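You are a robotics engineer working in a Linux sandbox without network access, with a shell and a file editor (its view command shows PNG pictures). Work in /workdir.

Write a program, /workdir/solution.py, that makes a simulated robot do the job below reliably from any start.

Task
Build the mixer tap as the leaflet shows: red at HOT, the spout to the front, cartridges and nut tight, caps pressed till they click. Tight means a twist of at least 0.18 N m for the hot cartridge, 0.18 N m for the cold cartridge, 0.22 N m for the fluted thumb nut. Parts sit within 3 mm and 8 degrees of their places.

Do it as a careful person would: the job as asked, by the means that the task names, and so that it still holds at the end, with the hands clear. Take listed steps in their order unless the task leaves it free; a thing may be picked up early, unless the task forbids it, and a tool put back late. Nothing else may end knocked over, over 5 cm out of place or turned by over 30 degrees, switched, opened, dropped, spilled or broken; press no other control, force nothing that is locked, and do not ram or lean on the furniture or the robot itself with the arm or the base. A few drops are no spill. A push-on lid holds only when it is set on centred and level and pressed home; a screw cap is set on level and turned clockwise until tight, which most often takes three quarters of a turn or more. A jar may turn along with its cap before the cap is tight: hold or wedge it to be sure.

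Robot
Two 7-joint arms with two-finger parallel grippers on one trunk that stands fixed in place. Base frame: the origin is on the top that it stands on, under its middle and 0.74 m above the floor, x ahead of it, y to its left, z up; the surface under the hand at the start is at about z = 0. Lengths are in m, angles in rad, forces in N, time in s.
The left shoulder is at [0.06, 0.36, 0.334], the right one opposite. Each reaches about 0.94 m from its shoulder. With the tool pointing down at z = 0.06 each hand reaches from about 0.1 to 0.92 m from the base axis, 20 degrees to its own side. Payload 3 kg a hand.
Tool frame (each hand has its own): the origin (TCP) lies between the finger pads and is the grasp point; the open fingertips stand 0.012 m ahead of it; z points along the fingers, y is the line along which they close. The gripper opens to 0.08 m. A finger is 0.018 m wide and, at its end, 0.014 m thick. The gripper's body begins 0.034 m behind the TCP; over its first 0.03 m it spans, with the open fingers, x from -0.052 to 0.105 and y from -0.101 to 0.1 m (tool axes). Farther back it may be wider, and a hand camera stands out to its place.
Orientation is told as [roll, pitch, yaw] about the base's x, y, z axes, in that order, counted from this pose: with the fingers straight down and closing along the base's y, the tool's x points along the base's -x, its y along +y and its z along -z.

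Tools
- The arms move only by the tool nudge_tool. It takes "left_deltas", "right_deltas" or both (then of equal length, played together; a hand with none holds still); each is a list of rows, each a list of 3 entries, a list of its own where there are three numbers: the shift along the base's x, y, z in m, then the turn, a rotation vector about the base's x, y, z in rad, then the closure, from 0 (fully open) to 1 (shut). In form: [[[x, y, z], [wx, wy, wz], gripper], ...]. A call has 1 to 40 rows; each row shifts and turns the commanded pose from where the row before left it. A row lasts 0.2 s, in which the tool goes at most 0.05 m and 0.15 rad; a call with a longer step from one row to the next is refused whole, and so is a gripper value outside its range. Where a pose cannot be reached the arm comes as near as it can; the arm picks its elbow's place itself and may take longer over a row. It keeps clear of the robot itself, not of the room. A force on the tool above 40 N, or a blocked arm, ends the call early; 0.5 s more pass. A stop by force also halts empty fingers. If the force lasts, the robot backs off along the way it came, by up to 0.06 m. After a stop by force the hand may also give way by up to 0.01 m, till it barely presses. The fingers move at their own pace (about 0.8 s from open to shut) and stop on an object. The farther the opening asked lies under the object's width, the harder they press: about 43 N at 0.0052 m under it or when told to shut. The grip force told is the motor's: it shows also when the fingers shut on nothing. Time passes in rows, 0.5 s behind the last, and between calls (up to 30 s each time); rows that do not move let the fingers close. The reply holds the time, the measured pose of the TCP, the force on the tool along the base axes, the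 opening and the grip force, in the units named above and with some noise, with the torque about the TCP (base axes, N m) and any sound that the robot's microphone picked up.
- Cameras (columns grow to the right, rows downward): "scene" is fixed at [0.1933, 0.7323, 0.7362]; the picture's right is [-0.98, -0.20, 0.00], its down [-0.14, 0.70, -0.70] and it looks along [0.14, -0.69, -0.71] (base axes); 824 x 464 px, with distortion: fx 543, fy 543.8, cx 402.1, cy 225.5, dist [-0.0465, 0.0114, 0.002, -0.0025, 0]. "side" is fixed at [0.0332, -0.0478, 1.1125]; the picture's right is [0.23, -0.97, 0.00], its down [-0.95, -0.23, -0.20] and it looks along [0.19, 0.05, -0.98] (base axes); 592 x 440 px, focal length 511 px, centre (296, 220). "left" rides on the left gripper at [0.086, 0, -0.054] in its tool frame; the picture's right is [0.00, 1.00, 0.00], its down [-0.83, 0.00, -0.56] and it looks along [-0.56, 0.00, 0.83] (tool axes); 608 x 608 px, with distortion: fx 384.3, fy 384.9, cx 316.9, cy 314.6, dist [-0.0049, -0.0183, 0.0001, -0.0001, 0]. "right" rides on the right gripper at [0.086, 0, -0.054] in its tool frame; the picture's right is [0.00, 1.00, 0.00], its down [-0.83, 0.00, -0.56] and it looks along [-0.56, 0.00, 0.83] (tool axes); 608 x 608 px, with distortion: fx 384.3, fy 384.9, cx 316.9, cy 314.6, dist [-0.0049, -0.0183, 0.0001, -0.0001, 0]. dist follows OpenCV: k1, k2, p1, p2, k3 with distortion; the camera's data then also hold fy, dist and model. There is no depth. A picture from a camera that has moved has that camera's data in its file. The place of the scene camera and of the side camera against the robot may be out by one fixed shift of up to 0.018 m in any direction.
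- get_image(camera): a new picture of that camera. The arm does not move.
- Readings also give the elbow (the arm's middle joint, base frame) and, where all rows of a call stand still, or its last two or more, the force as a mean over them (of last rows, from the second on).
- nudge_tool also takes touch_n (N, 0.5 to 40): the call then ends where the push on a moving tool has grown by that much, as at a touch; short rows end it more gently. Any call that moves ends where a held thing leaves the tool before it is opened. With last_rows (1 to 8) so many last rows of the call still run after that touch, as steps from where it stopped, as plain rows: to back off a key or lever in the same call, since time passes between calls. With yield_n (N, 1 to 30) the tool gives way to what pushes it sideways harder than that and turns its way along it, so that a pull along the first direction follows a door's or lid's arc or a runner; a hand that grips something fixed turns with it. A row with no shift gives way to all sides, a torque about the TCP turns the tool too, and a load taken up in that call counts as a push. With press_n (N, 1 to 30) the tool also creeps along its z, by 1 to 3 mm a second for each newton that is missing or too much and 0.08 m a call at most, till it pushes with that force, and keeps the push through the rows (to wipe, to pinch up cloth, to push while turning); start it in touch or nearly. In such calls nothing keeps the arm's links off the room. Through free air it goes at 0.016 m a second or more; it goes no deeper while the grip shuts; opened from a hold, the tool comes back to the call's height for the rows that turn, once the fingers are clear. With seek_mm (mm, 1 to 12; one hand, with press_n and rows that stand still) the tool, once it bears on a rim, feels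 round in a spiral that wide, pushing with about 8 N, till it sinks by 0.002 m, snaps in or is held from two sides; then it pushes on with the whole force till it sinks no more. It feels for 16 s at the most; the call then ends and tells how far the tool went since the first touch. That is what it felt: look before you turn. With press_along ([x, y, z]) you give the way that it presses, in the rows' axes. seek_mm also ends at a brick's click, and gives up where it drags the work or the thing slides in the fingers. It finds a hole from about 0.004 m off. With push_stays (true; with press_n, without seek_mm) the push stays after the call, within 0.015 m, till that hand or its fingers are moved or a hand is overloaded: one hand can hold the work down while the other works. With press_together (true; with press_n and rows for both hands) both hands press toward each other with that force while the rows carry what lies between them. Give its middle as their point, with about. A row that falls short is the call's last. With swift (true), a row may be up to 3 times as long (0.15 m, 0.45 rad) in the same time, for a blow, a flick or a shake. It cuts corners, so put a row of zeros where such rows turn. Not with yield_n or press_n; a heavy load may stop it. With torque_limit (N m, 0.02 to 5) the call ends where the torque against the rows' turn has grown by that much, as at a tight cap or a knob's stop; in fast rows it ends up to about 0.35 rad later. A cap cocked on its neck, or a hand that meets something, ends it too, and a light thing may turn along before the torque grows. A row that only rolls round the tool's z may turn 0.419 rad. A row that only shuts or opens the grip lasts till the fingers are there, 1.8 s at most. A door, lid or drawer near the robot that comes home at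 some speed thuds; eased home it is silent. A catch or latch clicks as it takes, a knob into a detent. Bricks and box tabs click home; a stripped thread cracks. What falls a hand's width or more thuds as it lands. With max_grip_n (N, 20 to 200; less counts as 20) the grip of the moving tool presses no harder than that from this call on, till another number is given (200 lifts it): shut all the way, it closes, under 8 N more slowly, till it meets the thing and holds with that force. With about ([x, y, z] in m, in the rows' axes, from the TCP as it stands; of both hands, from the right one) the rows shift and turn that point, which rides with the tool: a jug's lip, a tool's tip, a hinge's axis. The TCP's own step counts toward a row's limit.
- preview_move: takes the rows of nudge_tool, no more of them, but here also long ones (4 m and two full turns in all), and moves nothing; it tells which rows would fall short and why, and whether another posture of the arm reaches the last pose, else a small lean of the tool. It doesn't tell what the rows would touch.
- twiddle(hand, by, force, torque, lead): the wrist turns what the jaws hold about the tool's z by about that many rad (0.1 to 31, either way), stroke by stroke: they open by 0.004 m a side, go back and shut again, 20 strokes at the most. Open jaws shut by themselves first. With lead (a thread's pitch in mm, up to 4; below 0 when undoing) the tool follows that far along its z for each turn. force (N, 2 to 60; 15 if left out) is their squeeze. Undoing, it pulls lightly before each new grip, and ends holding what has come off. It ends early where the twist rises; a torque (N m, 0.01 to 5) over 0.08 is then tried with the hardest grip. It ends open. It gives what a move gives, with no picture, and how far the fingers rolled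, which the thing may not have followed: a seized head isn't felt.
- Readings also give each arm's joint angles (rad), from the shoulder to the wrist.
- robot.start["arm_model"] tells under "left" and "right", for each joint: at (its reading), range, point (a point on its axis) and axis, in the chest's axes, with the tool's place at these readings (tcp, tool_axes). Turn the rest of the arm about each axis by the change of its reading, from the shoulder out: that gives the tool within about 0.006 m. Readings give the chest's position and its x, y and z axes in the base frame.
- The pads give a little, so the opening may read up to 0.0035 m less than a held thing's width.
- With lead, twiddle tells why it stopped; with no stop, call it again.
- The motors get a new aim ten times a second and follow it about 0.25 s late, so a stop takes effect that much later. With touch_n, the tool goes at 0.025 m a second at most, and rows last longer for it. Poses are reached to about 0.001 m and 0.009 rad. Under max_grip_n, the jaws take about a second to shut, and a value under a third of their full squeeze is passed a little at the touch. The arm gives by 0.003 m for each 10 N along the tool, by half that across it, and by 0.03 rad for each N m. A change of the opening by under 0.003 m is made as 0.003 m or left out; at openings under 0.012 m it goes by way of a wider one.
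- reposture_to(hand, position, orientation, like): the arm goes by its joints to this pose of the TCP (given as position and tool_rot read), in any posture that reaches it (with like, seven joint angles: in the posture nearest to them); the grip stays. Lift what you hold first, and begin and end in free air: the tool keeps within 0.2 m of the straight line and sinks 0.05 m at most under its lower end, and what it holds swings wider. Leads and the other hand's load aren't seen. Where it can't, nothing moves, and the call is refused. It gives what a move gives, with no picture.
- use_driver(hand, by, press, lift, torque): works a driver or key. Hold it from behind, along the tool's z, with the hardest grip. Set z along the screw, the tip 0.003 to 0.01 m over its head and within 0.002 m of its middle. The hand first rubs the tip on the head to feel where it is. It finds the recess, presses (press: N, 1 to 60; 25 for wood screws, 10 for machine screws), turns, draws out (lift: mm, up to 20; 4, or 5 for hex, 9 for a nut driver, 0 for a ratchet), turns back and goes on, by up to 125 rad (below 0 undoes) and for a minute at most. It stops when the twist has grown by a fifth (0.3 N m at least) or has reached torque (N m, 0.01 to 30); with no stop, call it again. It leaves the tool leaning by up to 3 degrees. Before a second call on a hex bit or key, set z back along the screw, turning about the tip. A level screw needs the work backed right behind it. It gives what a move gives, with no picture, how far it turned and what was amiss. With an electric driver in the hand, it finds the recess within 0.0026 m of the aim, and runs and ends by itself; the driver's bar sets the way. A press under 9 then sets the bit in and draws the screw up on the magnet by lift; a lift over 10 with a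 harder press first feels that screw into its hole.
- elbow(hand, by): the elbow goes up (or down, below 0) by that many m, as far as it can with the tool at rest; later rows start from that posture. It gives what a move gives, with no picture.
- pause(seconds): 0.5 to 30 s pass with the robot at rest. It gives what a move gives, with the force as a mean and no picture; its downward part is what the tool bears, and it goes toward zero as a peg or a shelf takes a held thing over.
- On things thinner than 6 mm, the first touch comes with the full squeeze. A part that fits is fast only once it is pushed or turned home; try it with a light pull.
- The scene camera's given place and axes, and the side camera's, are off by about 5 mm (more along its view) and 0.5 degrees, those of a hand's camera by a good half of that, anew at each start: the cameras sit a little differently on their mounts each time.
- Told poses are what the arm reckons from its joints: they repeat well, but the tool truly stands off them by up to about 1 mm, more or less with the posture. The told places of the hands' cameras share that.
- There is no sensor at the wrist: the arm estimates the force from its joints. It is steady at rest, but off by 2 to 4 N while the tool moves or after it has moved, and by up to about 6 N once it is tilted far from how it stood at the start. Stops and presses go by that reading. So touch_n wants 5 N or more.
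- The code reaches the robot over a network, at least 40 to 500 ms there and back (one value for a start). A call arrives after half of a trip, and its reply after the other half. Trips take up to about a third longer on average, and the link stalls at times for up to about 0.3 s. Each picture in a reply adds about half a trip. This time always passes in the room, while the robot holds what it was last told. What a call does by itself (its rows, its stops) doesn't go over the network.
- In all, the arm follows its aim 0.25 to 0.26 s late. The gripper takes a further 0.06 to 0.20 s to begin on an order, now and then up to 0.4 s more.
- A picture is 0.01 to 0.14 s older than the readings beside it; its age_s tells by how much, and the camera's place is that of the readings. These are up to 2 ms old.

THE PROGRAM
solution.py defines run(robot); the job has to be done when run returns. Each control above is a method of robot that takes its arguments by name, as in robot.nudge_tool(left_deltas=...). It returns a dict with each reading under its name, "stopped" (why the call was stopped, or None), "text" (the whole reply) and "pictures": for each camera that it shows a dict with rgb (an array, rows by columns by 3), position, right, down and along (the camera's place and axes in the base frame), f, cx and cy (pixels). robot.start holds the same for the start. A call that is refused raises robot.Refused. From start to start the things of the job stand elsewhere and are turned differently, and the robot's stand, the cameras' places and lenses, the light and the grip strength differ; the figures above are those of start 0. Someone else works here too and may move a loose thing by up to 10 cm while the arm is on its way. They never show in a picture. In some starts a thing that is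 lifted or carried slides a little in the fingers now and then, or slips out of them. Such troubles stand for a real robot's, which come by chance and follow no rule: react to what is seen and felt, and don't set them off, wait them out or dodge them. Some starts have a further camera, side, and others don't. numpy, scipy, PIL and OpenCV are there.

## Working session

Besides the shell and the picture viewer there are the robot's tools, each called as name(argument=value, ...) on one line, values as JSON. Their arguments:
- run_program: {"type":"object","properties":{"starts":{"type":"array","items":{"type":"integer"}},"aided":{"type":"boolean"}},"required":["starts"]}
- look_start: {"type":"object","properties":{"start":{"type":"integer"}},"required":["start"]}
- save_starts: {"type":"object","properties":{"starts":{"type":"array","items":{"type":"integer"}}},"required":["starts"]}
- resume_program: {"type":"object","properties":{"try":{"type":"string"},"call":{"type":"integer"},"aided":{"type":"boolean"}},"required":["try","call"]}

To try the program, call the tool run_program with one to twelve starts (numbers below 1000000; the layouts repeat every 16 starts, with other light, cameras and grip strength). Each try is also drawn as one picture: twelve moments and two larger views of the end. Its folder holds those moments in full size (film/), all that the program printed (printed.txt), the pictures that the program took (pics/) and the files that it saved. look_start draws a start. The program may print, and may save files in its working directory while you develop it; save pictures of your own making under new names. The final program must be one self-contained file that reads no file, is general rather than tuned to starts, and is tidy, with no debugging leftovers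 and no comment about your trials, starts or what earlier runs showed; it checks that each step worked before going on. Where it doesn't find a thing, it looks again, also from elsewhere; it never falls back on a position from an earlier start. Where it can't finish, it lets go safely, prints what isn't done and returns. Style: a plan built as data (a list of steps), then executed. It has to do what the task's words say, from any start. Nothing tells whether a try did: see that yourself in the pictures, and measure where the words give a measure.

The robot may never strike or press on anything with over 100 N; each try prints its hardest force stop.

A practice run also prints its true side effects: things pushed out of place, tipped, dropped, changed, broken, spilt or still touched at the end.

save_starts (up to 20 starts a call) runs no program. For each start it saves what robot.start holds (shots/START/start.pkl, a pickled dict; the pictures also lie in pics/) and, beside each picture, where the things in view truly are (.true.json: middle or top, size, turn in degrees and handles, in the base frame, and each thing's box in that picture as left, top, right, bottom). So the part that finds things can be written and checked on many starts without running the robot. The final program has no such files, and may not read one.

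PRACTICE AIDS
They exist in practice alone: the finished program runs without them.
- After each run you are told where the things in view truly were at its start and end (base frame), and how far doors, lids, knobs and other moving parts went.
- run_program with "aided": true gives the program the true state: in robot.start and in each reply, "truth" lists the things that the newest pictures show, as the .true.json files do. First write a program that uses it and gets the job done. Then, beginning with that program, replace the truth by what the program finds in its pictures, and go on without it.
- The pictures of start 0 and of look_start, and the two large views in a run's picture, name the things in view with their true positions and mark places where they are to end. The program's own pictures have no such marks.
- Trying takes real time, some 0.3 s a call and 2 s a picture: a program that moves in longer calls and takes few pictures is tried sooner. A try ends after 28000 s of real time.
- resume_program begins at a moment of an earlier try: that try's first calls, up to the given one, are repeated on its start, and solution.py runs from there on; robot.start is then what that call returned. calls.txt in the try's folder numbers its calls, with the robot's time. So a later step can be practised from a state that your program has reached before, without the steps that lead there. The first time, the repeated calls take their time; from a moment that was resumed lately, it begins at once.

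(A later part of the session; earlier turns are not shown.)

```bash
cd /workdir; cat src/70_job.py
```

```text
# ---------------------------------------------------------------- the job

class Job:
    """The two arms, the room, and the things that the steps are made of."""

    def __init__(self, robot):
        self.link = Link(robot)
        left, right = (robot.start[f'{side}_position'][1] for side in ('left', 'right'))
        self.room = Room((min(right - 0.12, -0.5), max(left + 0.12, 0.5)), np.array([[0.5, -1.0], [0.5, 1.0]]))
        self.arms = [Arm(self.link, self.room, side) for side in ('left', 'right')][::1 if left + right > 0 else -1]
        self.arms[0].other, self.arms[1].other = self.arms[::-1]
        self.room.shoulders = [arm.chain.shoulder for arm in self.arms]
        self.refused = []
        self.last_fall = None

    def use(self, arm):
        """Makes this the working arm, with the other out of its way."""
        self.arms = [arm, arm.other]
        arm.other.rest()
        return arm

    # -- finding

    def find_board(self):
        between = np.mean([self.link.robot.start[f'{arm.side}_position'][1] for arm in self.arms])
        for aside, yaw in grid([0, 0.2, -0.2], [0, 0.8]):
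            target = np.array([0.34, between + aside, 0])
            for arm in self.arms:
                for view in arm.look_at(target, 0.44, yaw):
                    board = spot_board(view, target)
                    if board:
                        return board
        raise Trouble('the board does not show')

    def calibrate(self, arm):
        """Learns how an arm's camera sits, and where that arm finds the board."""
        board, views = self.room.board, []
        for along, distance, yaw, leans in (
                (0, 0.32, 0, (0.6, 0.45, 0.75, 0.3)), (0.05, 0.24, -1.4, (0, 0.15, 0.3)),
                (-0.06, 0.24, -0.5, (0.6, 0.45, 0.75, 0.3)), (0.06, 0.24, 0.5, (0, 0.15, 0.3, 0.5)),
                (-0.05, 0.24, 1.5, (0.2, 0, 0.4)), (0, 0.24, 2.7, (0, 0.2))):
            tag(self, 'cal')
            views += arm.look_at(board.place([LABEL_AT[0], along, LABEL_AT[2]]), distance, yaw, leans)
        arm.mount, arm.board = fit_mount_and_board(views, board)
        note(self, 'mount', arm.side, arm.mount, (arm.board.xy, arm.board.yaw))

    def look_over(self, targets, distance, yaw=0.0, leans=STRAIGHT_DOWN):
        """Views of points on the table, each from the nearer arm if it can."""
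        views, waiting = [], dict(enumerate(targets))
        for arm, nearer_only in zip(self.arms + self.arms[:1], (True, False, False)):
            if arm.board is None:
                self.calibrate(self.use(arm))
            tag(self, 'tile')
            for key, at in list(waiting.items()):
                if not nearer_only or norm(at - arm.chain.shoulder) <= norm(at - arm.other.chain.shoulder):
                    for view in self.use(arm).look_at(at, distance, yaw, leans):
                        views.append(view)
                        del waiting[key]
        return views

    def look_round(self, target, distance, first):
        """Views of a point from three sides, the first at one of these leans."""
        sides = ((0, first), (1.8, SLANTING), (-1.8, SLANTING))
        return [view for yaw, leans in sides for view in self.look_over([target], distance, yaw, leans)]

    def loose(self):
        """How many parts of each kind are still to be fitted."""
        fitted = [part.kind for part in self.room.fitted.values()]
        return {kind: kind.count - fitted.count(kind) for kind in KINDS.values() if fitted.count(kind) < kind.count}

    def missing(self):
        return [kind for kind, count in self.loose().items() if len(self.room.of_kind(kind)) < count]

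    def survey(self, shift=0.0, yaw=0.0):
        middle = self.room.board.xy[1]
        targets = [np.array([x, middle + y + shift, 0]) for y in (-0.39, -0.13, 0.13, 0.39) for x in (0.2, 0.5)]
        views = self.look_over(targets, 0.38, yaw)
        leaflet = None if self.room.racks else find_leaflet(views, self.room.board)
        if leaflet is not None:
            self.room.leaflet = leaflet
        self.room.take_stock(views, Area([0.33, middle], (0.36, 0.66), 1.5 * MM), self.loose())
        return views

    def sift(self, views, near, reach):
        """Looks in some views for the missing parts, however they may lie, and measures its finds from close by."""
        room = self.room
        for kind in self.missing():
            ground = Ground(room, near, reach)
            guesses = locate(room.discounted(views, kind, 0.5), kind, ground)
            for guess in (guess for guess in guesses[:3] if guess.score > 0.7 * guesses[0].score > 0):
                close = self.look_round(guess.middle, 0.22, SLANTING)
                if len(close) > 1:
                    part = inspect(room.discounted(close, kind, 0.9), guess, ground)
                    part.score = pose_score(room.discounted(close, kind, 0.5), kind, ground, 0.6, True)(
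                        part.middle[None], part.axes[None])[0]
                    note(self, 'sift', kind.name, guess.score, part.score, part.middle, np.degrees(part.tilt), part.foot, part.axes)
                    if part.score > (0.72 if kind.height > 30 else 0.8):
                        room.parts.append(part.settled())
                        break
                    part.score -= 0.07 * np.log(np.max(reach) / NEAR_FALL)  # a wide search turns up more likenesses
                    room.doubtful.append(part)

    def search_round(self, near, upright):
        """Looks for what is missing round a place, where it may be taken to stand upright or not."""
        target = point(near, 0)
        if upright:
            views = self.look_over([target], 0.36, 0.6) + self.look_over([target], 0.3, -0.6)
            self.room.take_stock(views, Area(near[:2], 0.24, 1.5 * MM), self.loose())
        if self.missing():
            views = self.look_round(target, 0.34, STRAIGHT_DOWN)
            for reach in (FAR_FALL, NEAR_FALL):
                self.sift(views, near, reach)

    def search(self):
        """Looks for what is missing over the whole table, from new sides."""
        for shift, yaw in ((0.06, 0.6), (-0.06, -0.6)):
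            if self.missing():
                self.sift(self.survey(shift, yaw), [0.33, self.room.board.xy[1]], (0.36, 0.66))

    def find(self, kind):
        """The loose parts of a kind. Where one is missing it is looked for, and at worst the best guess is taken."""
        room = self.room
        if kind in self.missing():
            room.mirages = [part for part in room.mirages if isinstance(part, Fallen)]
            self.search()
        guesses = [part for part in room.doubtful if part.kind is kind and part.score > 0.45]
        if kind in self.missing() and guesses:
            room.parts.append(max(guesses, key=lambda part: part.score))
        room.doubtful.clear()
        if not room.of_kind(kind):
            raise Trouble(f'no {kind.name} is to be seen')
        return room.of_kind(kind)

    # -- taking

    def come_down(self, way):
        """Goes to an approach's gate, and makes sure that the arm reaches its pose from there."""
        arm = self.use(way.arm)
        self.refused.append(way)
        arm.travel(way.gate)
        if not arm.can_glide(way.pose.level(min(way.gate.at[2], way.pose.at[2] + LOOK_HEIGHT)), way.pose):
            raise Trouble(f'the {arm.side} arm cannot reach down there')
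        self.refused.pop()
        arm.way = way

    def lose(self, part, why):
        """Forgets where a part was taken to be, so that it is looked for again."""
        self.room.parts.remove(part)
        if isinstance(part, Fallen):
            self.room.fell_near = part.middle
        else:
            self.room.lost_near = part.foot
        raise Trouble(why)

    def look_closely(self, arm, part, hold):
        """Measures an upright part from just over it, and returns the pose at which to take it."""
        tag(self, 'pre ' + part.kind.name)
        view = arm.look()
        seen = refine(view, refine(view, part, 0.008), 1.5 * MM, 0, 0.15)
        note(self, 'pre', part.kind.name, part.foot, part.yaw, seen.foot, seen.yaw, seen.score, face_shows(view, seen))
        if face_shows(view, seen) < 0.3:
            self.room.mirages.append(part)
            self.lose(part, f'the {part.kind.name} is not where it was')
        part.foot, part.yaw = seen.foot, seen.yaw
        pose = hold.pose(part.foot, part.yaw)
        if self.room.gap(hand_at(pose, arm.opening), passed_round(part)) < 0:
            raise Trouble(f'the {part.kind.name} lies otherwise than it seemed')
        return pose

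    def take(self, part, way, hold):
        """Closes the jaws on a part as planned."""
        arm, kind, upright = way.arm, part.kind, isinstance(part, Part)
        self.use(arm).set_opening(way.opening)
        self.come_down(way)
        arm.feel(way.pose.moved(LOOK_HEIGHT * UP), 8, 0.02)
        pose = self.look_closely(arm, part, hold) if upright else way.pose
        self.refused.append(way)
        arm.glide(pose.moved(0.03 * UP + max(0, kind.height * MM - pose.at[2] + part.foot[2]) * UP * 0.5), 0.02)
        if not self.reach(arm, pose):
            self.lose(part, f'the hand met something on its way down to the {kind.name}')
        arm.set_opening(0.0, kind.grip)
        if not hold.fits(arm.read('width')) or arm.read('grip_force') < 8:
            self.room.mirages += [] if upright or arm.read('width') > hold.narrowest() else [part]
            arm.set_opening(way.opening)
            self.lose(part, f'the jaws did not close on the {kind.name} as they should')
        self.refused.pop()
        self.room.parts.remove(part)
        foot = (part.foot - arm.read('position')) @ arm.measured_axes() * [1, 0, 1]
        arm.hold = replace(hold, foot=foot) if upright else hold
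        return arm

    @staticmethod
    def reach(arm, pose):
        """Goes gently down to a pose. False where something stops the hand above it."""
        return any(arm.feel(pose, step=step) or arm.read('position')[2] < pose.at[2] + 2 * MM for step in (4 * MM, 2 * MM))

    # -- setting down

    def deliver(self, arm, goal):
        """Sets the held part at its goal and lets go. Returns the part as it then stands."""
        hold, name, home = arm.hold, arm.hold.kind.name, goal.foot(arm, goal.home)
        if hold.kind.squashed and arm.read('width') < (hold.kind.width - 2) * MM:  # it drops home as it springs round
            goal = replace(goal, home=goal.entry + MM, caught=goal.entry + 4 * MM)
        way = delivery(arm, hold, goal, self.refused)
        if way is None:
            raise Trouble(f'the {arm.side} hand cannot bring the {name} to its place')
        low = hold.foot_at(way.pose.at, way.pose.axes)[2]
        over = way.pose.moved((goal.entry + 6 * MM - low) * UP)
        tag(self, 'carry ' + name)
        if not arm.carry(over, way.pose):
            note(self, 'high', name)
            arm.leave()
            self.come_down(way)
            arm.glide(over, 0.02)
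        arm.way = way
        tag(self, 'insert ' + name)
        self.insert(arm, way.pose, goal)
        height = arm.foot_height()
        note(self, 'in', name, height, low)
        if height > goal.caught and goal.entry > goal.home and arm.feel(arm.pose.moved(5 * MM * UP), 8, MM):
            raise Trouble(f'the {name} did not go onto its place')
        part = hold.fallen.moved(arm.pose.at, arm.axes) if hold.fallen else Part(hold.kind, home, way.pose.yaw + hold.twist)
        arm.hold = None
        arm.set_opening(way.opening)
        arm.glide(arm.pose.level(max(way.pose.at[2] + 0.04, goal.entry + 0.03)), 0.02)
        return part

    @staticmethod
    def insert(arm, pose, goal):
        """Lowers the held part to a pose, and feels for the way where it catches on a rim."""
        low = arm.hold.foot_at(pose.at, pose.axes)[2]
        arm.feel(pose.moved(-0.5 * MM * UP), step=2 * MM)
        if goal.push:
            arm.feel(pose.moved(-4.5 * MM * UP), goal.push, 1.5 * MM)
        elif arm.foot_height() > low + 2 * MM:
            arm.feel(pose.moved(-0.5 * MM * UP), 9, 1.5 * MM)
        if arm.foot_height() > min(goal.caught, low + 3 * MM) and goal.entry > goal.home:
            arm.nudge([arm.row()] * 3, press_n=10, seek_mm=4, press_along=[0, 0, -1])
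            arm.take_measured_pose()
            if arm.foot_height() > low + MM:
                arm.feel(arm.pose.moved((low - arm.foot_height()) * UP), max(9, goal.push), 1.5 * MM)

    def put_aside(self, arm):
        """Stands the held part on the bare table, where it is easy to take again, and looks at it there."""
        kind, loose, room = arm.hold.kind, arm.hold.loose, self.room
        home = max(0.0, MM - hand_at(arm.hold.pose(np.zeros(3), 0), arm.hold.openings()[1])[:, 2].min())
        area = Area([0.41, room.board.xy[1]], (0.21, 0.54), 0.03)
        feet = area.points(0.0)[room.open_table(area)].astype(float)
        own, other = (norm(feet[:, :2] - one.chain.shoulder[:2], axis=1) for one in (arm, arm.other))
        feet = feet[(own > 0.3) & (own < 0.7) & (other > 0.25)]
        free = np.minimum(gap_to_posts(feet[:, None], room.posts()), room.gap_to_furniture(feet[:, None]) - 0.02)
        handy = np.minimum(free, 0.11) - 0.1 * norm(feet - arm.pose.level(0).at, axis=1)
        for foot in feet[np.argsort(-handy)[:40]]:
            yaws = [yaw for yaw in np.arange(18) * np.pi / 9 if room.gap(foot + kind.footprint(yaw)) > 0.02]
            goal = Goal(lambda _: foot[:2], home, home + 6 * MM, home, yaws)
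            if delivery(arm, arm.hold, goal, self.refused):
                part = self.deliver(arm, goal)
                arm.leave()
                if isinstance(part, Fallen) and part.on_edge():  # a picture would not tell which face is its top
                    room.parts.append(part.on_edge())
                else:
                    self.search_round(foot, upright=not loose)
                return
        raise Trouble('there is no free place on the table')

    def make_room(self, part):
        """Puts aside the neighbour that keeps the hands from a part."""
        def hinders(other):
            self.room.parts.remove(other)
            way, _ = choose_grasp(self.arms, part, None, self.refused)
            self.room.parts.append(other)
            return way is not None

        gaps = {other: gap_to_posts(part.foot[None], other.posts()) for other in self.room.parts if other is not part}
        near = sorted((other for other in gaps if gaps[other] < 0.13), key=gaps.get)
        for other in chain(filter(hinders, near), near):
            way, hold = choose_grasp(self.arms, other, None, self.refused)
            if way:
                return self.put_aside(self.take(other, way, hold))
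        self.refused.clear()
        raise Trouble(f'no hand can get at the {part.kind.name}')

    def fetch(self, kind, goal):
        """The arm that holds a part of this kind so that it can bring it to the goal."""
        for _ in range(6):
            parts = sorted(self.find(kind), key=lambda part: norm(part.foot[:2] - goal.spot(self.arms[0])))
            fallen = [(None, part) for part in parts if isinstance(part, Fallen)]
            for wanted, part in chain(fallen, product((goal, None), (part for part in parts if isinstance(part, Part)))):
                way, hold = choose_grasp(self.arms, part, wanted, self.refused)
                if way:
                    note(self, 'plan', kind.name, way.arm.side, way.pose, way.opening, way.cost, wanted is None)
                    arm = self.take(part, way, hold)
                    if wanted:
                        return arm
                    self.put_aside(arm)
                    break
            else:
                self.make_room(parts[0])
        raise Trouble(f'no hand can bring the {kind.name} to its place')

    # -- working on the tap

    def topmost(self):
        return list(self.room.fitted.values())[-1]

    def unseat(self, why):
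        """Counts the part that was fitted last as loose again, where it stands."""
        self.room.parts.append(self.room.fitted.popitem()[1])
        raise Unseated(why)

    def stand_over(self, spot, yaws, opening, around, extra=lambda way: 0):
        """Brings a hand, fingers straight down, to over a spot (as its arm finds it) where it works on some parts."""
        ways = [approach(arm, Pose(spot(arm), yaw), [opening], around) for arm in self.arms for yaw in yaws]
        way = cheapest((way for way in ways if way and not like_any(way.arm, way.pose, self.refused)),
                       lambda way: extra(way) + 0.3 * (way.arm is not self.arms[0]))
        if way is None:
            self.refused.clear()
            raise Trouble('no hand reaches the place')
        self.use(way.arm).set_opening(opening)
        self.come_down(way)
        return way

    def feel_for(self, kind, seat, goal):
        """A part that has slipped over a seat and is felt to have fallen onto it as it should, or None."""
        room, xy = self.room, self.room.board.seat(seat)
        near, self.last_fall = self.last_fall, None
        there = [part for part in room.of_kind(kind) if isinstance(part, Fallen) and norm(part.foot[:2] - xy) < 5 * MM]
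        if near is None or norm(near[:2] - xy) > 0.04 or not (there or kind in self.missing()):
            return None
        room.parts = [part for part in room.parts if part not in there]
        top = (kind.face if kind.flats else kind.height) * MM
        inside = max([radius + 2.5 for radius, end in SEAT_PROFILES[seat] if end * MM > goal.home + top - 2 * MM] + [6.5])
        way = self.stand_over(lambda arm: goal.foot(arm, goal.home + top + 12 * MM),
                              room.board.yaw + np.arange(8) * np.pi / 4, 2 * inside * MM, self.stack(seat))
        arm = way.arm
        arm.feel(way.pose.level(goal.entry + top + 0.025), 8, 0.02)
        nothing = arm.feel(way.pose.moved(-3 * MM * UP), 9, 2 * MM)
        height = arm.read('position')[2] - 12 * MM - top
        note(self, 'felt', kind.name, nothing, height)
        arm.glide(arm.pose.level(max(arm.pose.at[2] + 0.04, goal.entry + 0.03)), 0.02)
        if not nothing and height < goal.caught + MM:
            return Part(kind, goal.foot(arm, goal.home), goal.yaws[0])
        arm.leave()
        room.parts += there or ([] if nothing else [Part(kind, goal.foot(arm, height), goal.yaws[0])])
        return None

    def stack(self, seat):
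        return [part for (where, _), part in self.room.fitted.items() if where == seat]

    # -- after a trouble

    def recover(self):
        """Brings the working hand up empty, with what it held put aside, and looks for what was lost."""
        arm = self.arms[0]
        if arm.hold:
            self.put_aside(arm)
        if arm.way:
            arm.set_opening(max(arm.opening, arm.way.opening))
        arm.leave()
        fell, lost = self.room.fell_near, self.room.lost_near
        self.room.fell_near = self.room.lost_near = None
        if fell is not None:
            self.last_fall = fell
            self.search_round(fell, upright=False)
        if lost is not None:
            self.search_round(lost, upright=True)

    def finish(self):
        """Lets go of what is still held, on whatever is under it, and takes the hands away."""
        for arm in self.arms:
            with suppress(Trouble):
                if arm.hold:
                    arm.feel(arm.pose.moved(-arm.foot_height() * UP), step=5 * MM)
                    opening, arm.hold = arm.hold.openings()[1], None
                    arm.set_opening(opening)
            arm.hold = None
            with suppress(Trouble):
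                arm.leave()
                arm.rest()
```

```bash
cd /workdir; cat src/75_steps.py src/80_plan.py
```

```text
# ---------------------------------------------------------------- the steps

@dataclass(frozen=True)
class Survey:
    def __str__(self):
        return 'find the board and the parts'

    def do(self, job):
        job.room.settle_round(job.find_board())
        job.survey()
        job.search()


@dataclass(frozen=True)
class Fit:
    """Takes a part and sets it on a seat. Heights are those of its foot, in mm."""
    part: str
    seat: str
    entry: float
    caught: float
    home: float
    push: float = 0
    yaw: float = 0
    check: Callable = None

    def __str__(self):
        return f'set the {self.part} on the {self.seat} seat'

    def do(self, job):
        kind = KINDS[self.part]
        count = kind.limbs or 18
        yaws = job.room.board.yaw + self.yaw + np.arange(count) * 2 * np.pi / count
        goal = Goal(lambda arm: arm.board.seat(self.seat), self.entry * MM, self.caught * MM, self.home * MM, yaws, self.push)
        part = job.feel_for(kind, self.seat, goal) or job.deliver(job.fetch(kind, goal), goal)
        arm = job.arms[0]
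        tag(job, 'done ' + kind.name)
        view = arm.look()
        arm.leave()
        note(job, 'done', kind.name, part.foot, part.yaw)
        if self.check and not self.check(view, part):
            job.room.fell_near = part.foot
            raise Trouble(f'the {kind.name} does not sit as it should')
        job.room.fitted[self.seat, self.home] = part


@dataclass(frozen=True)
class Tighten:
    """Screws the topmost part of a seat down until it is tight."""
    seat: str
    grip: float     # the height of the grasp point over the part's foot
    home: float
    pitch: float
    torque: float

    def __str__(self):
        return f'tighten the part on the {self.seat} seat'

    @staticmethod
    def awkwardness(way):
        """The cost of a folded elbow, and of a wrist that has too little room for half a turn."""
        kinematics = way.arm.chain
        clockwise = -np.sign(kinematics.forward(way.joints)[3][6, 2])
        off_centre = way.joints[6] + clockwise * np.pi / 2 - (kinematics.low[6] + kinematics.high[6]) / 2
        return 5 * max(0, way.joints[3] - 2.6) + abs(off_centre)

    def turn_on(self, job, part):
        """Turns the part on by some strokes. True where the twist rose to the torque."""
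        count = part.kind.flats or 12
        way = job.stand_over(lambda arm: point(arm.board.seat(self.seat), part.foot[2] + self.grip * MM),
                             part.yaw + np.arange(count) * 2 * np.pi / count, (2 * part.kind.radius + 12) * MM,
                             job.stack(self.seat), self.awkwardness)
        arm = way.arm
        tag(job, 'tighten')
        job.refused.append(way)
        arm.glide(way.pose.moved(0.03 * UP), 0.02)
        if not job.reach(arm, way.pose):
            raise Trouble(f'the hand does not come down round the {part.kind.name}')
        reply = arm.move('twiddle', hand=arm.side, by=3 * np.pi, force=20, torque=self.torque, lead=self.pitch)
        arm.take_measured_pose()
        arm.opening = float(arm.read('width'))
        rolled = float(re.search(r'fingers rolled: (\S+)', reply['text'])[1])
        part.foot[2] = max(self.home * MM, part.foot[2] - rolled / (2 * np.pi) * self.pitch * MM)
        note(job, 'twiddle', part.kind.name, rolled, part.foot[2], reply['stopped'])
        if arm.opening < way.opening - 5 * MM:
            arm.set_opening(way.opening)
        if 'passed its limit' in reply['text']:
            raise Trouble(f'the hand was stopped while turning the {part.kind.name}')
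        job.refused.pop()
        arm.leave()
        return 'rose to the torque' in reply['text']

    def do(self, job):
        part, was_tight = job.topmost(), False
        for _ in range(12):
            tight = self.turn_on(job, part)
            if tight and (was_tight or part.foot[2] < (self.home + 0.8) * MM):
                part.foot[2] = self.home * MM
                return
            was_tight = tight
        job.unseat(f'the {part.kind.name} does not come tight')


@dataclass(frozen=True)
class Press:
    """Presses the topmost part of a seat home with the fingertips."""
    seat: str
    opening: float
    home: float
    slack: float    # how far over its home it may end
    click: bool = False

    def __str__(self):
        return f'press the part on the {self.seat} seat home'

    def do(self, job):
        part = job.topmost()
        reach = (part.kind.height + 12) * MM
        way = job.stand_over(lambda arm: point(arm.board.seat(self.seat), self.home * MM + reach),
                             job.room.board.yaw + np.arange(8) * np.pi / 4, self.opening * MM, job.stack(self.seat))
        arm = way.arm
        tag(job, 'press ' + part.kind.name)
        arm.glide(way.pose.moved(0.02 * UP), 0.02)
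        job.link.sounds.clear()
        for force in (6, 14, 27, 36):
            arm.feel(way.pose.moved(-0.014 * UP), force, 2 * MM if force < 10 else 0.7 * MM)
            over = arm.read('position')[2] - way.pose.at[2]
            clicked = self.click and any('snap' in sound or 'click' in sound for sound in job.link.sounds)
            note(job, 'press', part.kind.name, self.home * MM + over, list(job.link.sounds), force)
            home = clicked or (abs(over) < self.slack * MM and force > (30 if self.click else 10))
            arm.glide(way.pose.moved((over + 2 * MM) * UP), 0.01)
            if home:
                break
        arm.leave()
        if not home:
            job.unseat(f'the {part.kind.name} does not go home')
        part.foot[2] = self.home * MM


@dataclass(frozen=True)
class Swivel:
    """Turns the spout on its post until it points to the front, or by some degrees to the left of it."""
    offset: float
    slack: float

    def __str__(self):
        return 'turn the spout to the front'

    def do(self, job):
        spout = next(part for part in job.stack('middle') if part.kind.name == 'spout')
        wanted = job.room.board.yaw + np.pi + np.radians(self.offset)
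        tube = point(0.084 * heading(wanted), spout.foot[2] + 0.042)
        for _ in range(4):
            arm = job.arms[0]
            tag(job, 'spout')
            views = arm.look_at(spout.foot + tube * [0.7, 0.7, 0.4], 0.2, 0, (0.6, 0.45, 0.75, 0.3))
            if not views:
                job.use(arm.other)
                continue
            seen = replace(spout, foot=point(arm.board.seat('middle'), spout.foot[2]), yaw=wanted)
            spout.yaw = refine(views[0], seen, yaw=0.5).yaw
            note(job, 'swivel', np.degrees(spout.yaw - wanted), self.offset)
            if abs(spout.yaw - wanted) < np.radians(self.slack):
                return
            way = job.stand_over(lambda arm: point(arm.board.seat('middle'), 0) + tube, [wanted, wanted + np.pi],
                                 FULL_OPENING, [spout])
            way.arm.glide(way.pose.moved(0.03 * UP), 0.02)
            if not job.reach(way.arm, way.pose):
                raise Trouble('the hand does not come down round the spout')
            for opening in (0.0, 0.03):
                way.arm.set_opening(opening)
            way.arm.leave()
        raise Trouble('the spout does not turn to the front')


# ---------------------------------------------------------------- the plan

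SIDES = ('hot', 'cold')
PLAN = [
    Survey(),
    *(Fit('flange', seat, entry=50.4, caught=29, home=24) for seat in SIDES),
    *(Fit('seal', seat, entry=50.4, caught=48.8, home=46, check=seal_sits) for seat in SIDES),
    *(step for seat in SIDES for step in (
        Fit(f'{seat} cartridge', seat, entry=51, caught=48.5, home=45),
        Tighten(seat, grip=27, home=41, pitch=1.5, torque=0.32))),
    *(Fit('bell', seat, entry=97.7, caught=39, home=34) for seat in SIDES),
    *(Fit('bush', seat, entry=97.7, caught=84, home=77) for seat in SIDES),
    *(step for seat in SIDES for step in (
        Fit('handle', seat, entry=97.7, caught=94, home=85, push=14),
        Press(seat, opening=13, home=77.4, slack=1))),
    *(step for seat, colour in zip(SIDES, ('red', 'blue')) for step in (
        Fit(f'{colour} cap', seat, entry=97.7, caught=95, home=93, push=10),
        Press(seat, opening=0, home=91.7, slack=0.6, click=True))),
    Fit('slip ring', 'middle', entry=93.6, caught=72, home=40),
    Fit('spout', 'middle', entry=93.6, caught=52, home=45, yaw=np.pi + np.radians(5)),
    Fit('slip ring', 'middle', entry=93.6, caught=81.5, home=77),
    Swivel(offset=5, slack=2),  # tightening the nut drags the spout back by about as much
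    Fit('nut', 'middle', entry=93.6, caught=91.7, home=88.9),
    Tighten('middle', grip=15.5, home=82, pitch=1.25, torque=0.38),
    Swivel(offset=0, slack=4.5)]
TRIES = 8


def run(robot):
    robot = Spy(robot)
    job = Job(robot)
    number, troubles = 0, Counter()
    while number < len(PLAN) and max(troubles.values(), default=0) < TRIES:
        step = PLAN[number]
        note(job, 'step', str(step))
        try:
            job.recover()
            step.do(job)
            job.refused.clear()
            number += 1
        except Trouble as trouble:
            print(f'While trying to {step}: {trouble}.')
            note(job, 'trouble', str(step), str(trouble))
            troubles[number] += 1
            number -= isinstance(trouble, Unseated)
    job.finish()
    print('Not done from ' + str(PLAN[number]) if number < len(PLAN) else 'The tap is built.')
    robot.close()
```

```bash
cd /workdir; cat src/30_parts.py src/37_fallen.py; cat dev/inject.py dev/plantest.py
```

```text
# ---------------------------------------------------------------- the parts

@dataclass(frozen=True, eq=False)
class Kind:
    """A kind of part. Lengths are in mm, heights count from its foot, and limbs run along its x."""
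    name: str
    count: int
    radius: float
    height: float
    tint: Callable      # the colour in which it stands out
    drum: tuple         # radius, lower and upper end of its body in that colour
    face: float         # the height of its upper face
    bands: tuple        # pairs of radii: one on the face, one off it
    rims: tuple         # radius and height of its sharp round edges, as seen from above
    under: tuple        # the same from below; none where both ends are alike
    tips: float         # the height to which the fingertips come down on it
    width: float        # what the jaws read on it
    racked: float = 0   # the height of its foot where it comes on a rack
    brass: tuple = ()   # further drums, of brass
    hole: float = 0     # the radius of the hole through a thin ring
    limbs: int = 0      # how many stand out round it, evenly spaced
    limb: tuple = ()    # distance, height and radius along one of them
    nozzle: tuple = ()  # the same for what hangs from its end
    flats: int = 0      # how many flats it has for the jaws
    squashed: float = 0  # what the jaws read on a soft ring with nothing inside it
    grip: float = 200   # the hardest that it may be gripped, in N

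    @property
    def middle(self):
        return UP * (self.drum[1] + self.drum[2]) / 2 * MM

    def limb_points(self, aside, lift):
        """Points along every limb, moved by these shares of its radius, and the way that each limb runs."""
        path = np.array(self.limb, float)
        along = np.linspace(path[0, 0], path[-1, 0], 24 // self.limbs)
        height, radius = (np.interp(along, path[:, 0], path[:, i]) for i in (1, 2))
        points = np.c_[along, aside * radius, height + lift * radius] * MM
        ways = np.gradient(points, axis=0)
        turns = turn(UP, np.arange(self.limbs) * 2 * np.pi / self.limbs)
        return [np.vstack(v @ turns.swapaxes(1, 2)) for v in (points, ways / norm(ways, axis=1)[:, None])]

    def footprint(self, yaw):
        """Points round the ground that it covers."""
        points = [np.zeros(3), self.radius * MM * circle(10)]
        if self.limbs:
            points.append(self.limb_points(0, 0)[0][2::3] * [1.2, 1.2, 0])
        return np.vstack(points) @ turn(UP, yaw).T

    def balls(self):
        """The middles and radii of balls that make up its limbs."""
        found = [[x, 0, z, radius] for x, z, radius in self.nozzle] * np.full((1, 4), MM) if self.nozzle else np.zeros((0, 4))
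        if self.limbs:
            core, side = (self.limb_points(aside, 0)[0][1::2] for aside in (0, 1))
            found = np.vstack([found, np.c_[core, norm(side - core, axis=1)]])
        return found[:, :3], found[:, 3]

    @lru_cache(None)
    def hull(self, share=1.0):
        """Points all round its outside, or round this share of its thickness."""
        rims = [MM * (share * radius * circle(12) + end * UP) for radius, *ends in (self.drum, *self.brass) for end in ends]
        return np.vstack(rims + [at + share * radius * np.r_[np.eye(3), -np.eye(3)] for at, radius in zip(*self.balls())])


def cartridge(name, tint):
    return Kind(name, 1, 14.5, 56.5, tint, (12, 21, 30.2), 30, ((8.5, 18),), ((4, 55.4), (12, 30.2)), ((7, 0),), 14, 24,
                racked=6, brass=((13, 10, 21), (7, 0, 10), (4, 30, 56)), flats=6)


def cap(name, tint):
    return Kind(name, 1, 11, 12, tint, (11, 0, 10), 10, ((8, 14.5), (1, 14.5)), ((11, 10),), ((11, 0), (4.2, 0)), 0, 20.7)


KINDS = {kind.name: kind for kind in (
    Kind('spout', 1, 18, 32, pale, (18, 0, 31), 31.5, ((13, 6), (15.5, 21)), ((9.4, 30.6), (18, 30.6), (10.6, 32)),
         ((18, 0), (9.4, 0)), 22, 35.2, limbs=1, limb=((22, 14.5, 7.5), (45, 17, 7.5), (72, 36, 7.5), (95, 38, 7.5)),
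         nozzle=((108, 10, 9.5), (107, 30, 8))),
    Kind('handle', 2, 15, 14, pale, (13.6, 0, 13), 13, ((10.5, 5.5),), ((8, 13), (13.6, 12), (12, 14)), (),
         0, 27.6, limbs=4, limb=((16.5, 7, 3.7), (20.5, 7, 3.7), (23.5, 7, 5), (26, 7, 5))),
    cartridge('hot cartridge', red),
    cartridge('cold cartridge', blue),
    Kind('flange', 2, 26, 10, pale, (25.5, 0, 9.5), 9.5, ((18, 13), (22, 27.5)), ((15.6, 9.7), (24.6, 9.2)),
         ((15.6, 0), (26, 0)), 0, 50.3),
    Kind('slip ring', 2, 17, 5, pale, (17, 0, 5), 5, ((12.5, 6), (14.5, 20)), ((9.4, 4.4), (17, 4.8)), (), 0, 32.5,
         racked=24, hole=9.4),
    Kind('seal', 2, 15.2, 5.5, dark, (14.8, 2, 3.5), 4, ((13.3, 5.5), (13.3, 18.5)), ((15.2, 2.5), (11.6, 3.6)), (), 0.5, 28.6,
         racked=24, hole=11.6, squashed=13.5, grip=20),
    Kind('bell', 2, 20.5, 43, pale, (20, 0, 41), 42, ((7.5, 2), (14.5, 22)), ((4.8, 43), (19.2, 40), (16, 43)),
         ((20.5, 0), (18, 0)), 29, 39.5),
    Kind('bush', 2, 7.5, 12.5, pale, (7.5, 0, 12.5), 12, ((6, 2), (6, 10.5)), ((4.4, 12), (7.5, 12)), (), 0, 14.1),
    cap('red cap', red),
    cap('blue cap', blue),
    Kind('nut', 1, 17, 20.5, pale, (16.5, 0, 16), 15, ((11, 20), (2, 20)), ((16.5, 13.5), (12.8, 17.5)), ((17, 0), (4.5, 0)),
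         5, 33))}


@dataclass(eq=False)
class Part:
    kind: Kind
    foot: np.ndarray
    yaw: float = 0.0
    score: float = 0.0

    def posts(self):
        kind, z = self.kind, self.foot[2]
        if kind.flats:
            return [post(self.foot, kind.radius * MM, z + kind.face * MM), post(self.foot, 4.5 * MM, z + kind.height * MM)]
        posts = [post(self.foot, kind.radius * MM, z + kind.height * MM)]
        for i in range(kind.limbs):
            way = MM * heading(self.yaw + i * 2 * np.pi / kind.limbs)
            for (start, _, _), (end, height, radius) in zip(kind.limb, kind.limb[1:]):
                end += 15 * (end > 90)
                posts.append(post(self.foot[:2] + start * way, radius * MM, z + (height + radius) * MM,
                                  self.foot[:2] + end * way))
        return posts


@dataclass(eq=False)
class Rack:
    xy: np.ndarray
    yaw: float

    def posts(self):
        along, across = heading(self.yaw), heading(self.yaw + np.pi / 2)
        posts = [post(self.xy + aside * across - 0.068 * along, 0.009, RACK_TOP, self.xy + aside * across + 0.068 * along)
                 for aside in (-0.016, 0, 0.016)]
        return posts + [post(self.xy + end * along, 0.0125, 0.024) for end in (-0.054, 0.054)]

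    def holds(self, xy):
        return min(norm(self.xy + place * heading(self.yaw) - xy[:2]) for place in (-0.054, 0, 0.054)) < 0.012


# ---------------------------------------------------------------- finding things

def steepness(view, points):
    """The weight of a view at these points: the more, the more steeply it looks down on them."""
    rays = points - view.origin.astype(points.dtype)
    return (rays[..., 2] ** 2 / np.sum(rays ** 2, -1)) ** 3


def contrast(kind, on, off):
    """How well points on a part stand out from points off it, from -1 to 1."""
    return np.clip((on - off) / (0.3 if kind.tint is red else 0.15), -1, 1)


def face_map(views, area, kind, foot):
    """For each place in the area, how much it looks like this kind's face; and whether any view shows it."""
    z, (rows, columns) = foot + kind.face * MM, area.xy.shape[:2]
    margin = int(np.max(kind.bands) * MM / area.step) + 1
    ways = heading(np.arange(16) * np.pi / 8 + 0.1) * MM / area.step
    total, weight = 0, 0
    for view in views:
        tones, seen = area.lay_out(view, z)
        values = np.pad(kind.tint(tones), margin)

        def ring(radius):
            return [values[i:i + rows, j:j + columns] for i, j in np.rint(margin + ways * radius).astype(int)]

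        score = np.min([sum(contrast(kind, *pair) for pair in zip(ring(on), ring(off))) for on, off in kind.bands], 0)
        share = cv2.erode(seen.astype(np.uint8), np.ones((2 * margin - 3,) * 2)) * steepness(view, area.points(z))
        total, weight = total + share * score / len(ways), weight + share
    return total / (weight + 0.01), weight > 0.1


def limb_fit(views, kind, foot):
    """The turn at which limbs show best round a face, and how well they show."""
    yaws = np.arange(0, 2 * np.pi / kind.limbs, 0.02)
    turns = turn(UP, yaws).swapaxes(1, 2)
    middle, left, right = (kind.limb_points(aside, lift)[0] @ turns + foot for aside, lift in ((0, 0.5), (2, 0), (-2, 0)))
    total, weight = 0, 0
    for view in views:
        on, *off = (kind.tint(sample(view.tones, view.project(points))) for points in (middle, left, right))
        share = (view.sees(left) & view.sees(right)) * steepness(view, middle)
        total, weight = total + np.sum(share * contrast(kind, on, np.maximum(*off)), 1), weight + share.sum(1)
    scores = total / (weight + 0.5)
    near_best = np.clip(scores - 0.8 * scores.max(), 0, None)
    return np.angle(near_best @ np.exp(1j * kind.limbs * yaws)) / kind.limbs, scores.max()


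def spindle_shows(views, kind, foot):
    """How well a brass spindle shows over the middle of a coloured face."""
    tip = foot + UP * (kind.height - 2) * MM
    collar = foot + (8.5 * circle(8) + kind.face * UP) * MM
    scores = [np.median(contrast(kind, *(kind.tint(sample(view.tones, view.project(p))) for p in (collar, tip))))
              + np.clip(brown(sample(view.tones, view.project(tip))) / 0.1, -1, 0)
              for view in views if view.sees(tip)]
    return np.median(scores) if scores else 0.0


def candidates(views, area, kind, foot, allowed=True):
    """Places in the area that look like an upright part of this kind with its foot at that height."""
    scores, _ = face_map(views, area, kind, foot)
    parts = []
    for score, xy in area.peaks(scores * allowed, 0.02, 40):
        if score > 0.55:
            part = Part(kind, point(xy, foot), score=score)
            if kind.limbs:
                part.yaw, shown = limb_fit(views, kind, part.foot)
                part.score = min(score, shown + 0.3)
            if kind.flats:
                part.score = min(score, spindle_shows(views, kind, part.foot) + 0.3)
            parts.append(part)
    return sorted(parts, key=lambda part: -part.score)


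def blend(views, area, z, tint):
    """One tint on a level plane, from all views together."""
    total, weight = 0, 1e-9
    for view in views:
        tones, seen = area.lay_out(view, z)
        share = seen * steepness(view, area.points(z))
        total, weight = total + share * tint(tones), weight + share
    return total / weight


def find_racks(views, area, allowed):
    """The wooden racks, as oblongs of brown."""
    wood = np.where(allowed, np.clip(blend(views, area, RACK_TOP, brown) / 0.1, 0, 1), 0).astype(np.float32)
    offsets = span(0.09, area.step)
    yaws = np.arange(0, np.pi, np.pi / 60)
    scores = []
    for yaw in yaws:
        along, across = abs(grid(offsets, offsets) @ heading(np.array([yaw, yaw + np.pi / 2])).T).T
        inside, near = (along < 0.075) & (across < 0.024), (along < 0.085) & (across < 0.034)
        edge = inside & ((along > 0.07) | (across > 0.015))
        kernel = edge / edge.sum() - (near & ~inside) / (near & ~inside).sum()
        scores.append(cv2.filter2D(wood, -1, kernel.reshape(len(offsets), -1)))
    best = np.argmax(scores, 0).astype(np.float32)
    return [Rack(xy, yaws[int(round(float(area.value_at(best, xy))))])
            for score, xy in area.peaks(np.max(scores, 0), 0.09, 2) if score > 0.55]


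def find_leaflet(views, board):
    """The two ends of the foot of the leaflet, which stands behind the board; None where it doesn't show."""
    area = Area(board.xy + [0.25, 0], (0.17, 0.55), 2 * MM)
    paleness = blend(views, area, 0.0, lambda tones: tones[..., 0] + pale(tones))
    paper = (paleness > np.median(paleness[:40]) + 0.6).astype(np.uint8)
    paper = cv2.morphologyEx(paper, cv2.MORPH_CLOSE, np.ones((5, 5)))
    count, labels, stats, _ = cv2.connectedComponentsWithStats(paper)
    if count < 2 or stats[1:, cv2.CC_STAT_AREA].max() < 3000:
        return None
    paper = labels == 1 + stats[1:, cv2.CC_STAT_AREA].argmax()
    columns = np.flatnonzero(paper.any(0))
    x, y = area.xy[paper.argmax(0)[columns], columns].T
    half = len(x) // 3
    slope = np.median((x[half:] - x[:-half]) / (y[half:] - y[:-half]))
    offset = np.median(x - slope * y)
    on_foot = y[x - slope * y - offset < 0.008]
    return np.array([[offset + slope * end, end] for end in (on_foot.min(), on_foot.max())], float)


# ---------------------------------------------------------------- parts that lie anyhow

@dataclass(eq=False)
class Fallen:
    """A part that does not stand on the table as it should."""
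    kind: Kind
    foot: np.ndarray
    axes: np.ndarray
    score: float = 0.0

    @property
    def middle(self):
        return self.foot + self.axes @ self.kind.middle

    @property
    def tilt(self):
        return np.arccos(np.clip(self.axes[2, 2], -1, 1))

    def settled(self):
        """The same as an ordinary part, if it does stand on the table."""
        stands = self.tilt < 0.01 and self.foot[2] < 3 * MM
        return Part(self.kind, point(self.foot, 0), bearing(self.axes[:, 0])) if stands else self

    def moved(self, shift, rotation):
        return replace(self, foot=shift + rotation @ self.foot, axes=rotation @ self.axes)

    def on_edge(self):
        """A flat round part as it stands when it is let go nearly on its edge; None for any other."""
        kind = self.kind
        if kind.limbs or kind.height > kind.radius or abs(self.tilt - np.pi / 2) > 0.19:
            return None
        axes = turn(UP, bearing(self.axes[:, 2])) @ turn([0, 1, 0], np.pi / 2)
        return Fallen(kind, point(self.middle, kind.drum[0] * MM) - axes @ kind.middle, axes)

    def posts(self):
        kind = self.kind
        posts = [post(at, radius, at[2] + radius) for at, radius in zip(self.foot + kind.balls()[0] @ self.axes.T, kind.balls()[1])]
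        for radius, low, high in np.multiply((kind.drum, *kind.brass), MM):
            ends = self.foot + np.outer([low, high], self.axes[:, 2])
            flat = radius * np.sin(self.tilt)
            inward = min(flat, (high - low) / 2) * self.axes[:, 2]
            posts.append(post(ends[0] + inward, radius, ends[:, 2].max() + flat, ends[1] - inward))
        return posts


def drum_outline(drum, feet, axes, origin):
    """For many poses of a drum, points round its outline as seen from the origin, and the outward way at each.

    A radius below 0 stands for a hole.
    """
    radius, low, high = np.multiply(drum, MM, dtype=np.float32)
    axis = axes[:, None, :, 2]
    middle = feet[:, None] + axis * (low + high) / 2
    sight = unit(middle - origin)
    side = unit(np.cross(axis, sight) + 1e-6)
    up, deep = np.cross(sight, side), np.cross(axis, side)
    facing = dot(axis, sight)
    cosine, sine = heading(np.r_[(np.arange(12) + 0.5) * np.pi / 6, 0, 0, np.pi, np.pi]).T[:, :, None].astype(np.float32)
    ends = np.r_[np.sign(sine[:12, 0]), -0.5, 0.5, -0.5, 0.5][:, None].astype(np.float32) * np.sign(dot(axis, up))
    points = middle + radius * (cosine * side + sine * np.sign(facing) * deep) + ends * axis * (high - low) / 2
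    return points, unit((abs(facing) + 0.01) * cosine * side + sine * up)


def limb_outline(kind, feet, axes, origin):
    """The same for the limbs of a part."""
    core, along = kind.limb_points(0, 0)
    radius = norm(kind.limb_points(1, 0)[0] - core, axis=1)[::2, None].astype(np.float32)
    core, along = (v[::2].astype(np.float32) @ axes.swapaxes(1, 2) for v in (core, along))
    aside = unit(np.cross(along, core + feet[:, None] - origin))
    return feet[:, None] + np.hstack([core + radius * aside, core - radius * aside]), np.hstack([aside, -aside])


def outlines(kind, feet, axes, origin):
    """The outlines of the pieces of a part, each with its tint."""
    origin = origin.astype(np.float32)
    drums = [kind.drum] + [(-kind.hole, *kind.drum[1:])] * bool(kind.hole)
    found = [(kind.tint, *drum_outline(drum, feet, axes, origin)) for drum in drums]
    found += [(golden, *drum_outline(drum, feet, axes, origin)) for drum in kind.brass[::2]]
    return found + ([(kind.tint, *limb_outline(kind, feet, axes, origin))] if kind.limbs else [])


def colour_fit(views, kind, feet, axes, blur):
    """For many poses of a part, how well its colours stand out along its outline, from -1 to 1."""
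    total, weight = 0, 0
    for view in views:
        for tint, points, outward in outlines(kind, feet, axes, view.origin):
            on, off = (view.project(points + side * blur * outward) for side in (-1, 1))
            seen = sample(view.unhidden, (on + off) / 2)
            total += np.sum(seen * contrast(kind, *(sample(view.tinted(tint), pixels) for pixels in (on, off))), 1)
            weight += np.sum(0.6 * seen + 0.4, 1)
    return total / weight


def rim_fit(views, kind, feet, axes):
    """For many poses of a part, how sharply the edges show that it turns to the camera, from 0 to 1."""
    rims = [(*rim, 1) for rim in kind.rims] + [(*rim, -1) for rim in kind.under or [(r, kind.height - h) for r, h in kind.rims]]
    ring = circle(20)
    radii, heights, ends = np.repeat(rims, len(ring), 0).T[..., None]
    ring, back = np.tile(ring, (len(rims), 1)), axes.swapaxes(1, 2)
    on_rims, radial = feet[:, None] + MM * (radii * ring + heights * UP) @ back, ring @ back
    total, weight = 0, 0
    for view in views:
        toward = unit(view.origin - on_rims)
        shown = (ends * dot(toward, back[:, None, 2]) > 0.15) | ((radii > 0.92 * kind.drum[0]) & (dot(toward, radial) > 0))
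        edges = [(on_rims, np.cross(back[:, None, 2], radial), shown[..., 0])]
        edges += [(points, np.cross(outward, toward[:, :1]), 1) for _, points, outward in outlines(kind, feet, axes, view.origin)]
        for points, ways, shown in edges:
            across, along, seen = edge_slopes(view, points, ways)
            sharp = np.clip(across - along, 0, None)
            total += np.sum(shown * seen * sharp / (sharp + 0.03), 1)
            weight += np.sum(shown * (0.6 * seen + 0.4), 1)
    return total / (weight + 10)


def fittest(middles, axes, scores, count, crowd, shift, spin):
    """The numbers of the best poses that differ by so much, with no more than a crowd of them at one place."""
    order, best = np.argsort(-scores), []
    while len(best) < count and len(order):
        best.append(order[0])
        apart = norm(middles[order] - middles[order[0]], axis=1)
        turned = np.sum(axes[order] * axes[order[0]], (1, 2)) < 1 + 2 * np.cos(spin)
        crowded = np.sum(norm(middles[best] - middles[order[0]], axis=1) < 0.02) >= crowd
        order = order[apart > 0.02 if crowded else (apart > shift) | turned]
    return best


def evolve(score, middles, axes, rounds, places, random):
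    """Poses ever nearer to those that score best at some places: in each round the best breed others round them."""
    for parents, children, shift, spin in rounds:
        scores = np.concatenate([score(middles[i:i + 2000], axes[i:i + 2000]) for i in range(0, len(middles), 2000)])
        best = fittest(middles, axes, scores, parents, parents / places, 2 * shift, 2 * spin)
        sizes = np.sqrt(np.arange(children) / children)[:, None]
        middles = np.vstack(middles[best, None] + shift * sizes * random.normal(size=(len(best), children, 3)))
        spins = Rotation.from_rotvec(np.vstack(spin * sizes * random.normal(size=(len(best), children, 3))))
        axes = spins.as_matrix() @ np.repeat(axes[best], children, 0)
        middles, axes = middles.astype(np.float32), axes.astype(np.float32)
    return middles, axes, scores[best]




class Butter(Spy):
    "Practice only: opens the jaws for a moment in the middle of some carries."
    P = 0.3; KINDS = None
    def __init__(s, robot):
        super().__init__(robot); s.job = None; s.done = set()
        s.rng = np.random.default_rng(int(abs(robot.start['pictures']['scene']['position'][0]) * 1e7) % 100000)
    def nudge_tool(s, **kw):
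        call = _Spy.__getattr__(s, 'nudge_tool')
        key = next(k for k in kw if k.endswith('_deltas')); rows = kw[key]; step = len(s.job.room.fitted)
        arm = s.job.arms[0]
        if s.tag.startswith('carry') and arm.hold and len(rows) > 5 and len(kw) == 1 and step not in s.done:
            s.done.add(step)
            if s.rng.random() < s.P and (not s.KINDS or arm.hold.kind.name in s.KINDS):
                k = int(s.rng.integers(1, len(rows) - 2))
                g = max(0.0, 1 - (float(arm.read('width')) + 0.008) / 0.08)
                call(**{key: (rows[:k] + [[r[0], r[1], g] for r in rows[k:k + 3]])[:40]})
                note(s.job, 'drop', arm.hold.kind.name, k, len(rows))
                print('dropped', arm.hold.kind.name, end='; ')
                return call(**{key: [arm.row()]})
        return call(**kw)


_Job = Job
def Job(robot):
    robot.job = _Job(robot)
    return robot.job
_Spy = Spy
def run(robot, _run=run):
    global Spy
    Spy = lambda r: Butter(r)
    _run(robot)
import sys,time; sys.path.insert(0,'/workdir/dev')
from data import *
G=code(); G['note']=G['tag']=lambda *a:None; globals().update(G)
class F:
    class Refused(Exception): pass
def setup(run):
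    V,T,B=survey(run,G,('tile',)); f=F(); f.start=load(run)[0][1]
    job=Job(f); job.room.settle_round(B); job.room.leaflet=find_leaflet(V,B)
    for a in job.arms: a.board=B
    job.room.take_stock(V,Area([.33,B.xy[1]],(.36,.66),1.5*MM),job.loose()); return job
if __name__=='__main__':
  for run in (sys.argv[1:] or SURV):
    job=setup(run); out=[]
    for st in PLAN:
        if isinstance(st,Fit):
            kind=KINDS[st.part]; count=kind.limbs or 18
            yaws=job.room.board.yaw+(st.yaw or 0)+np.arange(count)*2*np.pi/count
            goal=Goal(lambda arm: arm.board.seat(st.seat),st.entry*MM,st.caught*MM,st.home*MM,yaws,st.push)
            parts=sorted(job.room.of_kind(kind),key=lambda p:norm(p.foot[:2]-goal.spot(job.arms[0]))); t0=time.time(); res=None
            for wanted in (goal,None):
                for p in parts:
                    way,hold=choose_grasp(job.arms,p,wanted,[])
                    if way: res=wanted; break
                if way: break
            if not way: out.append(f'**{st.part} NONE {parts[0].foot.round(2)}'); p=parts[0]
            else:
                d=delivery(way.arm,hold,goal); job.arms=[way.arm,way.arm.other]
                out.append(f"{st.part[:4]}:{way.arm.side[0]}{hold.lean:g} c{way.cost:.1f}"+(f"+{d.cost:.1f}" if d else ' **REGRASP')+(f" up{((d.pose.at+d.pose.axes@hold.foot)[2]-goal.home)*1e3:.1f}" if d and (d.pose.at+d.pose.axes@hold.foot)[2]-goal.home>1e-4 else '')+f" {time.time()-t0:.0f}s")
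            job.room.parts.remove(p); job.room.fitted[st.seat,st.home]=Part(kind,point(goal.spot(job.arms[0]),goal.home),yaws[0])
        elif isinstance(st,(Tighten,Press)): list(job.room.fitted.values())[-1].foot[2]=st.home*MM
    print(run,job.room.board.xy.round(2),' | '.join(out),flush=True)
```

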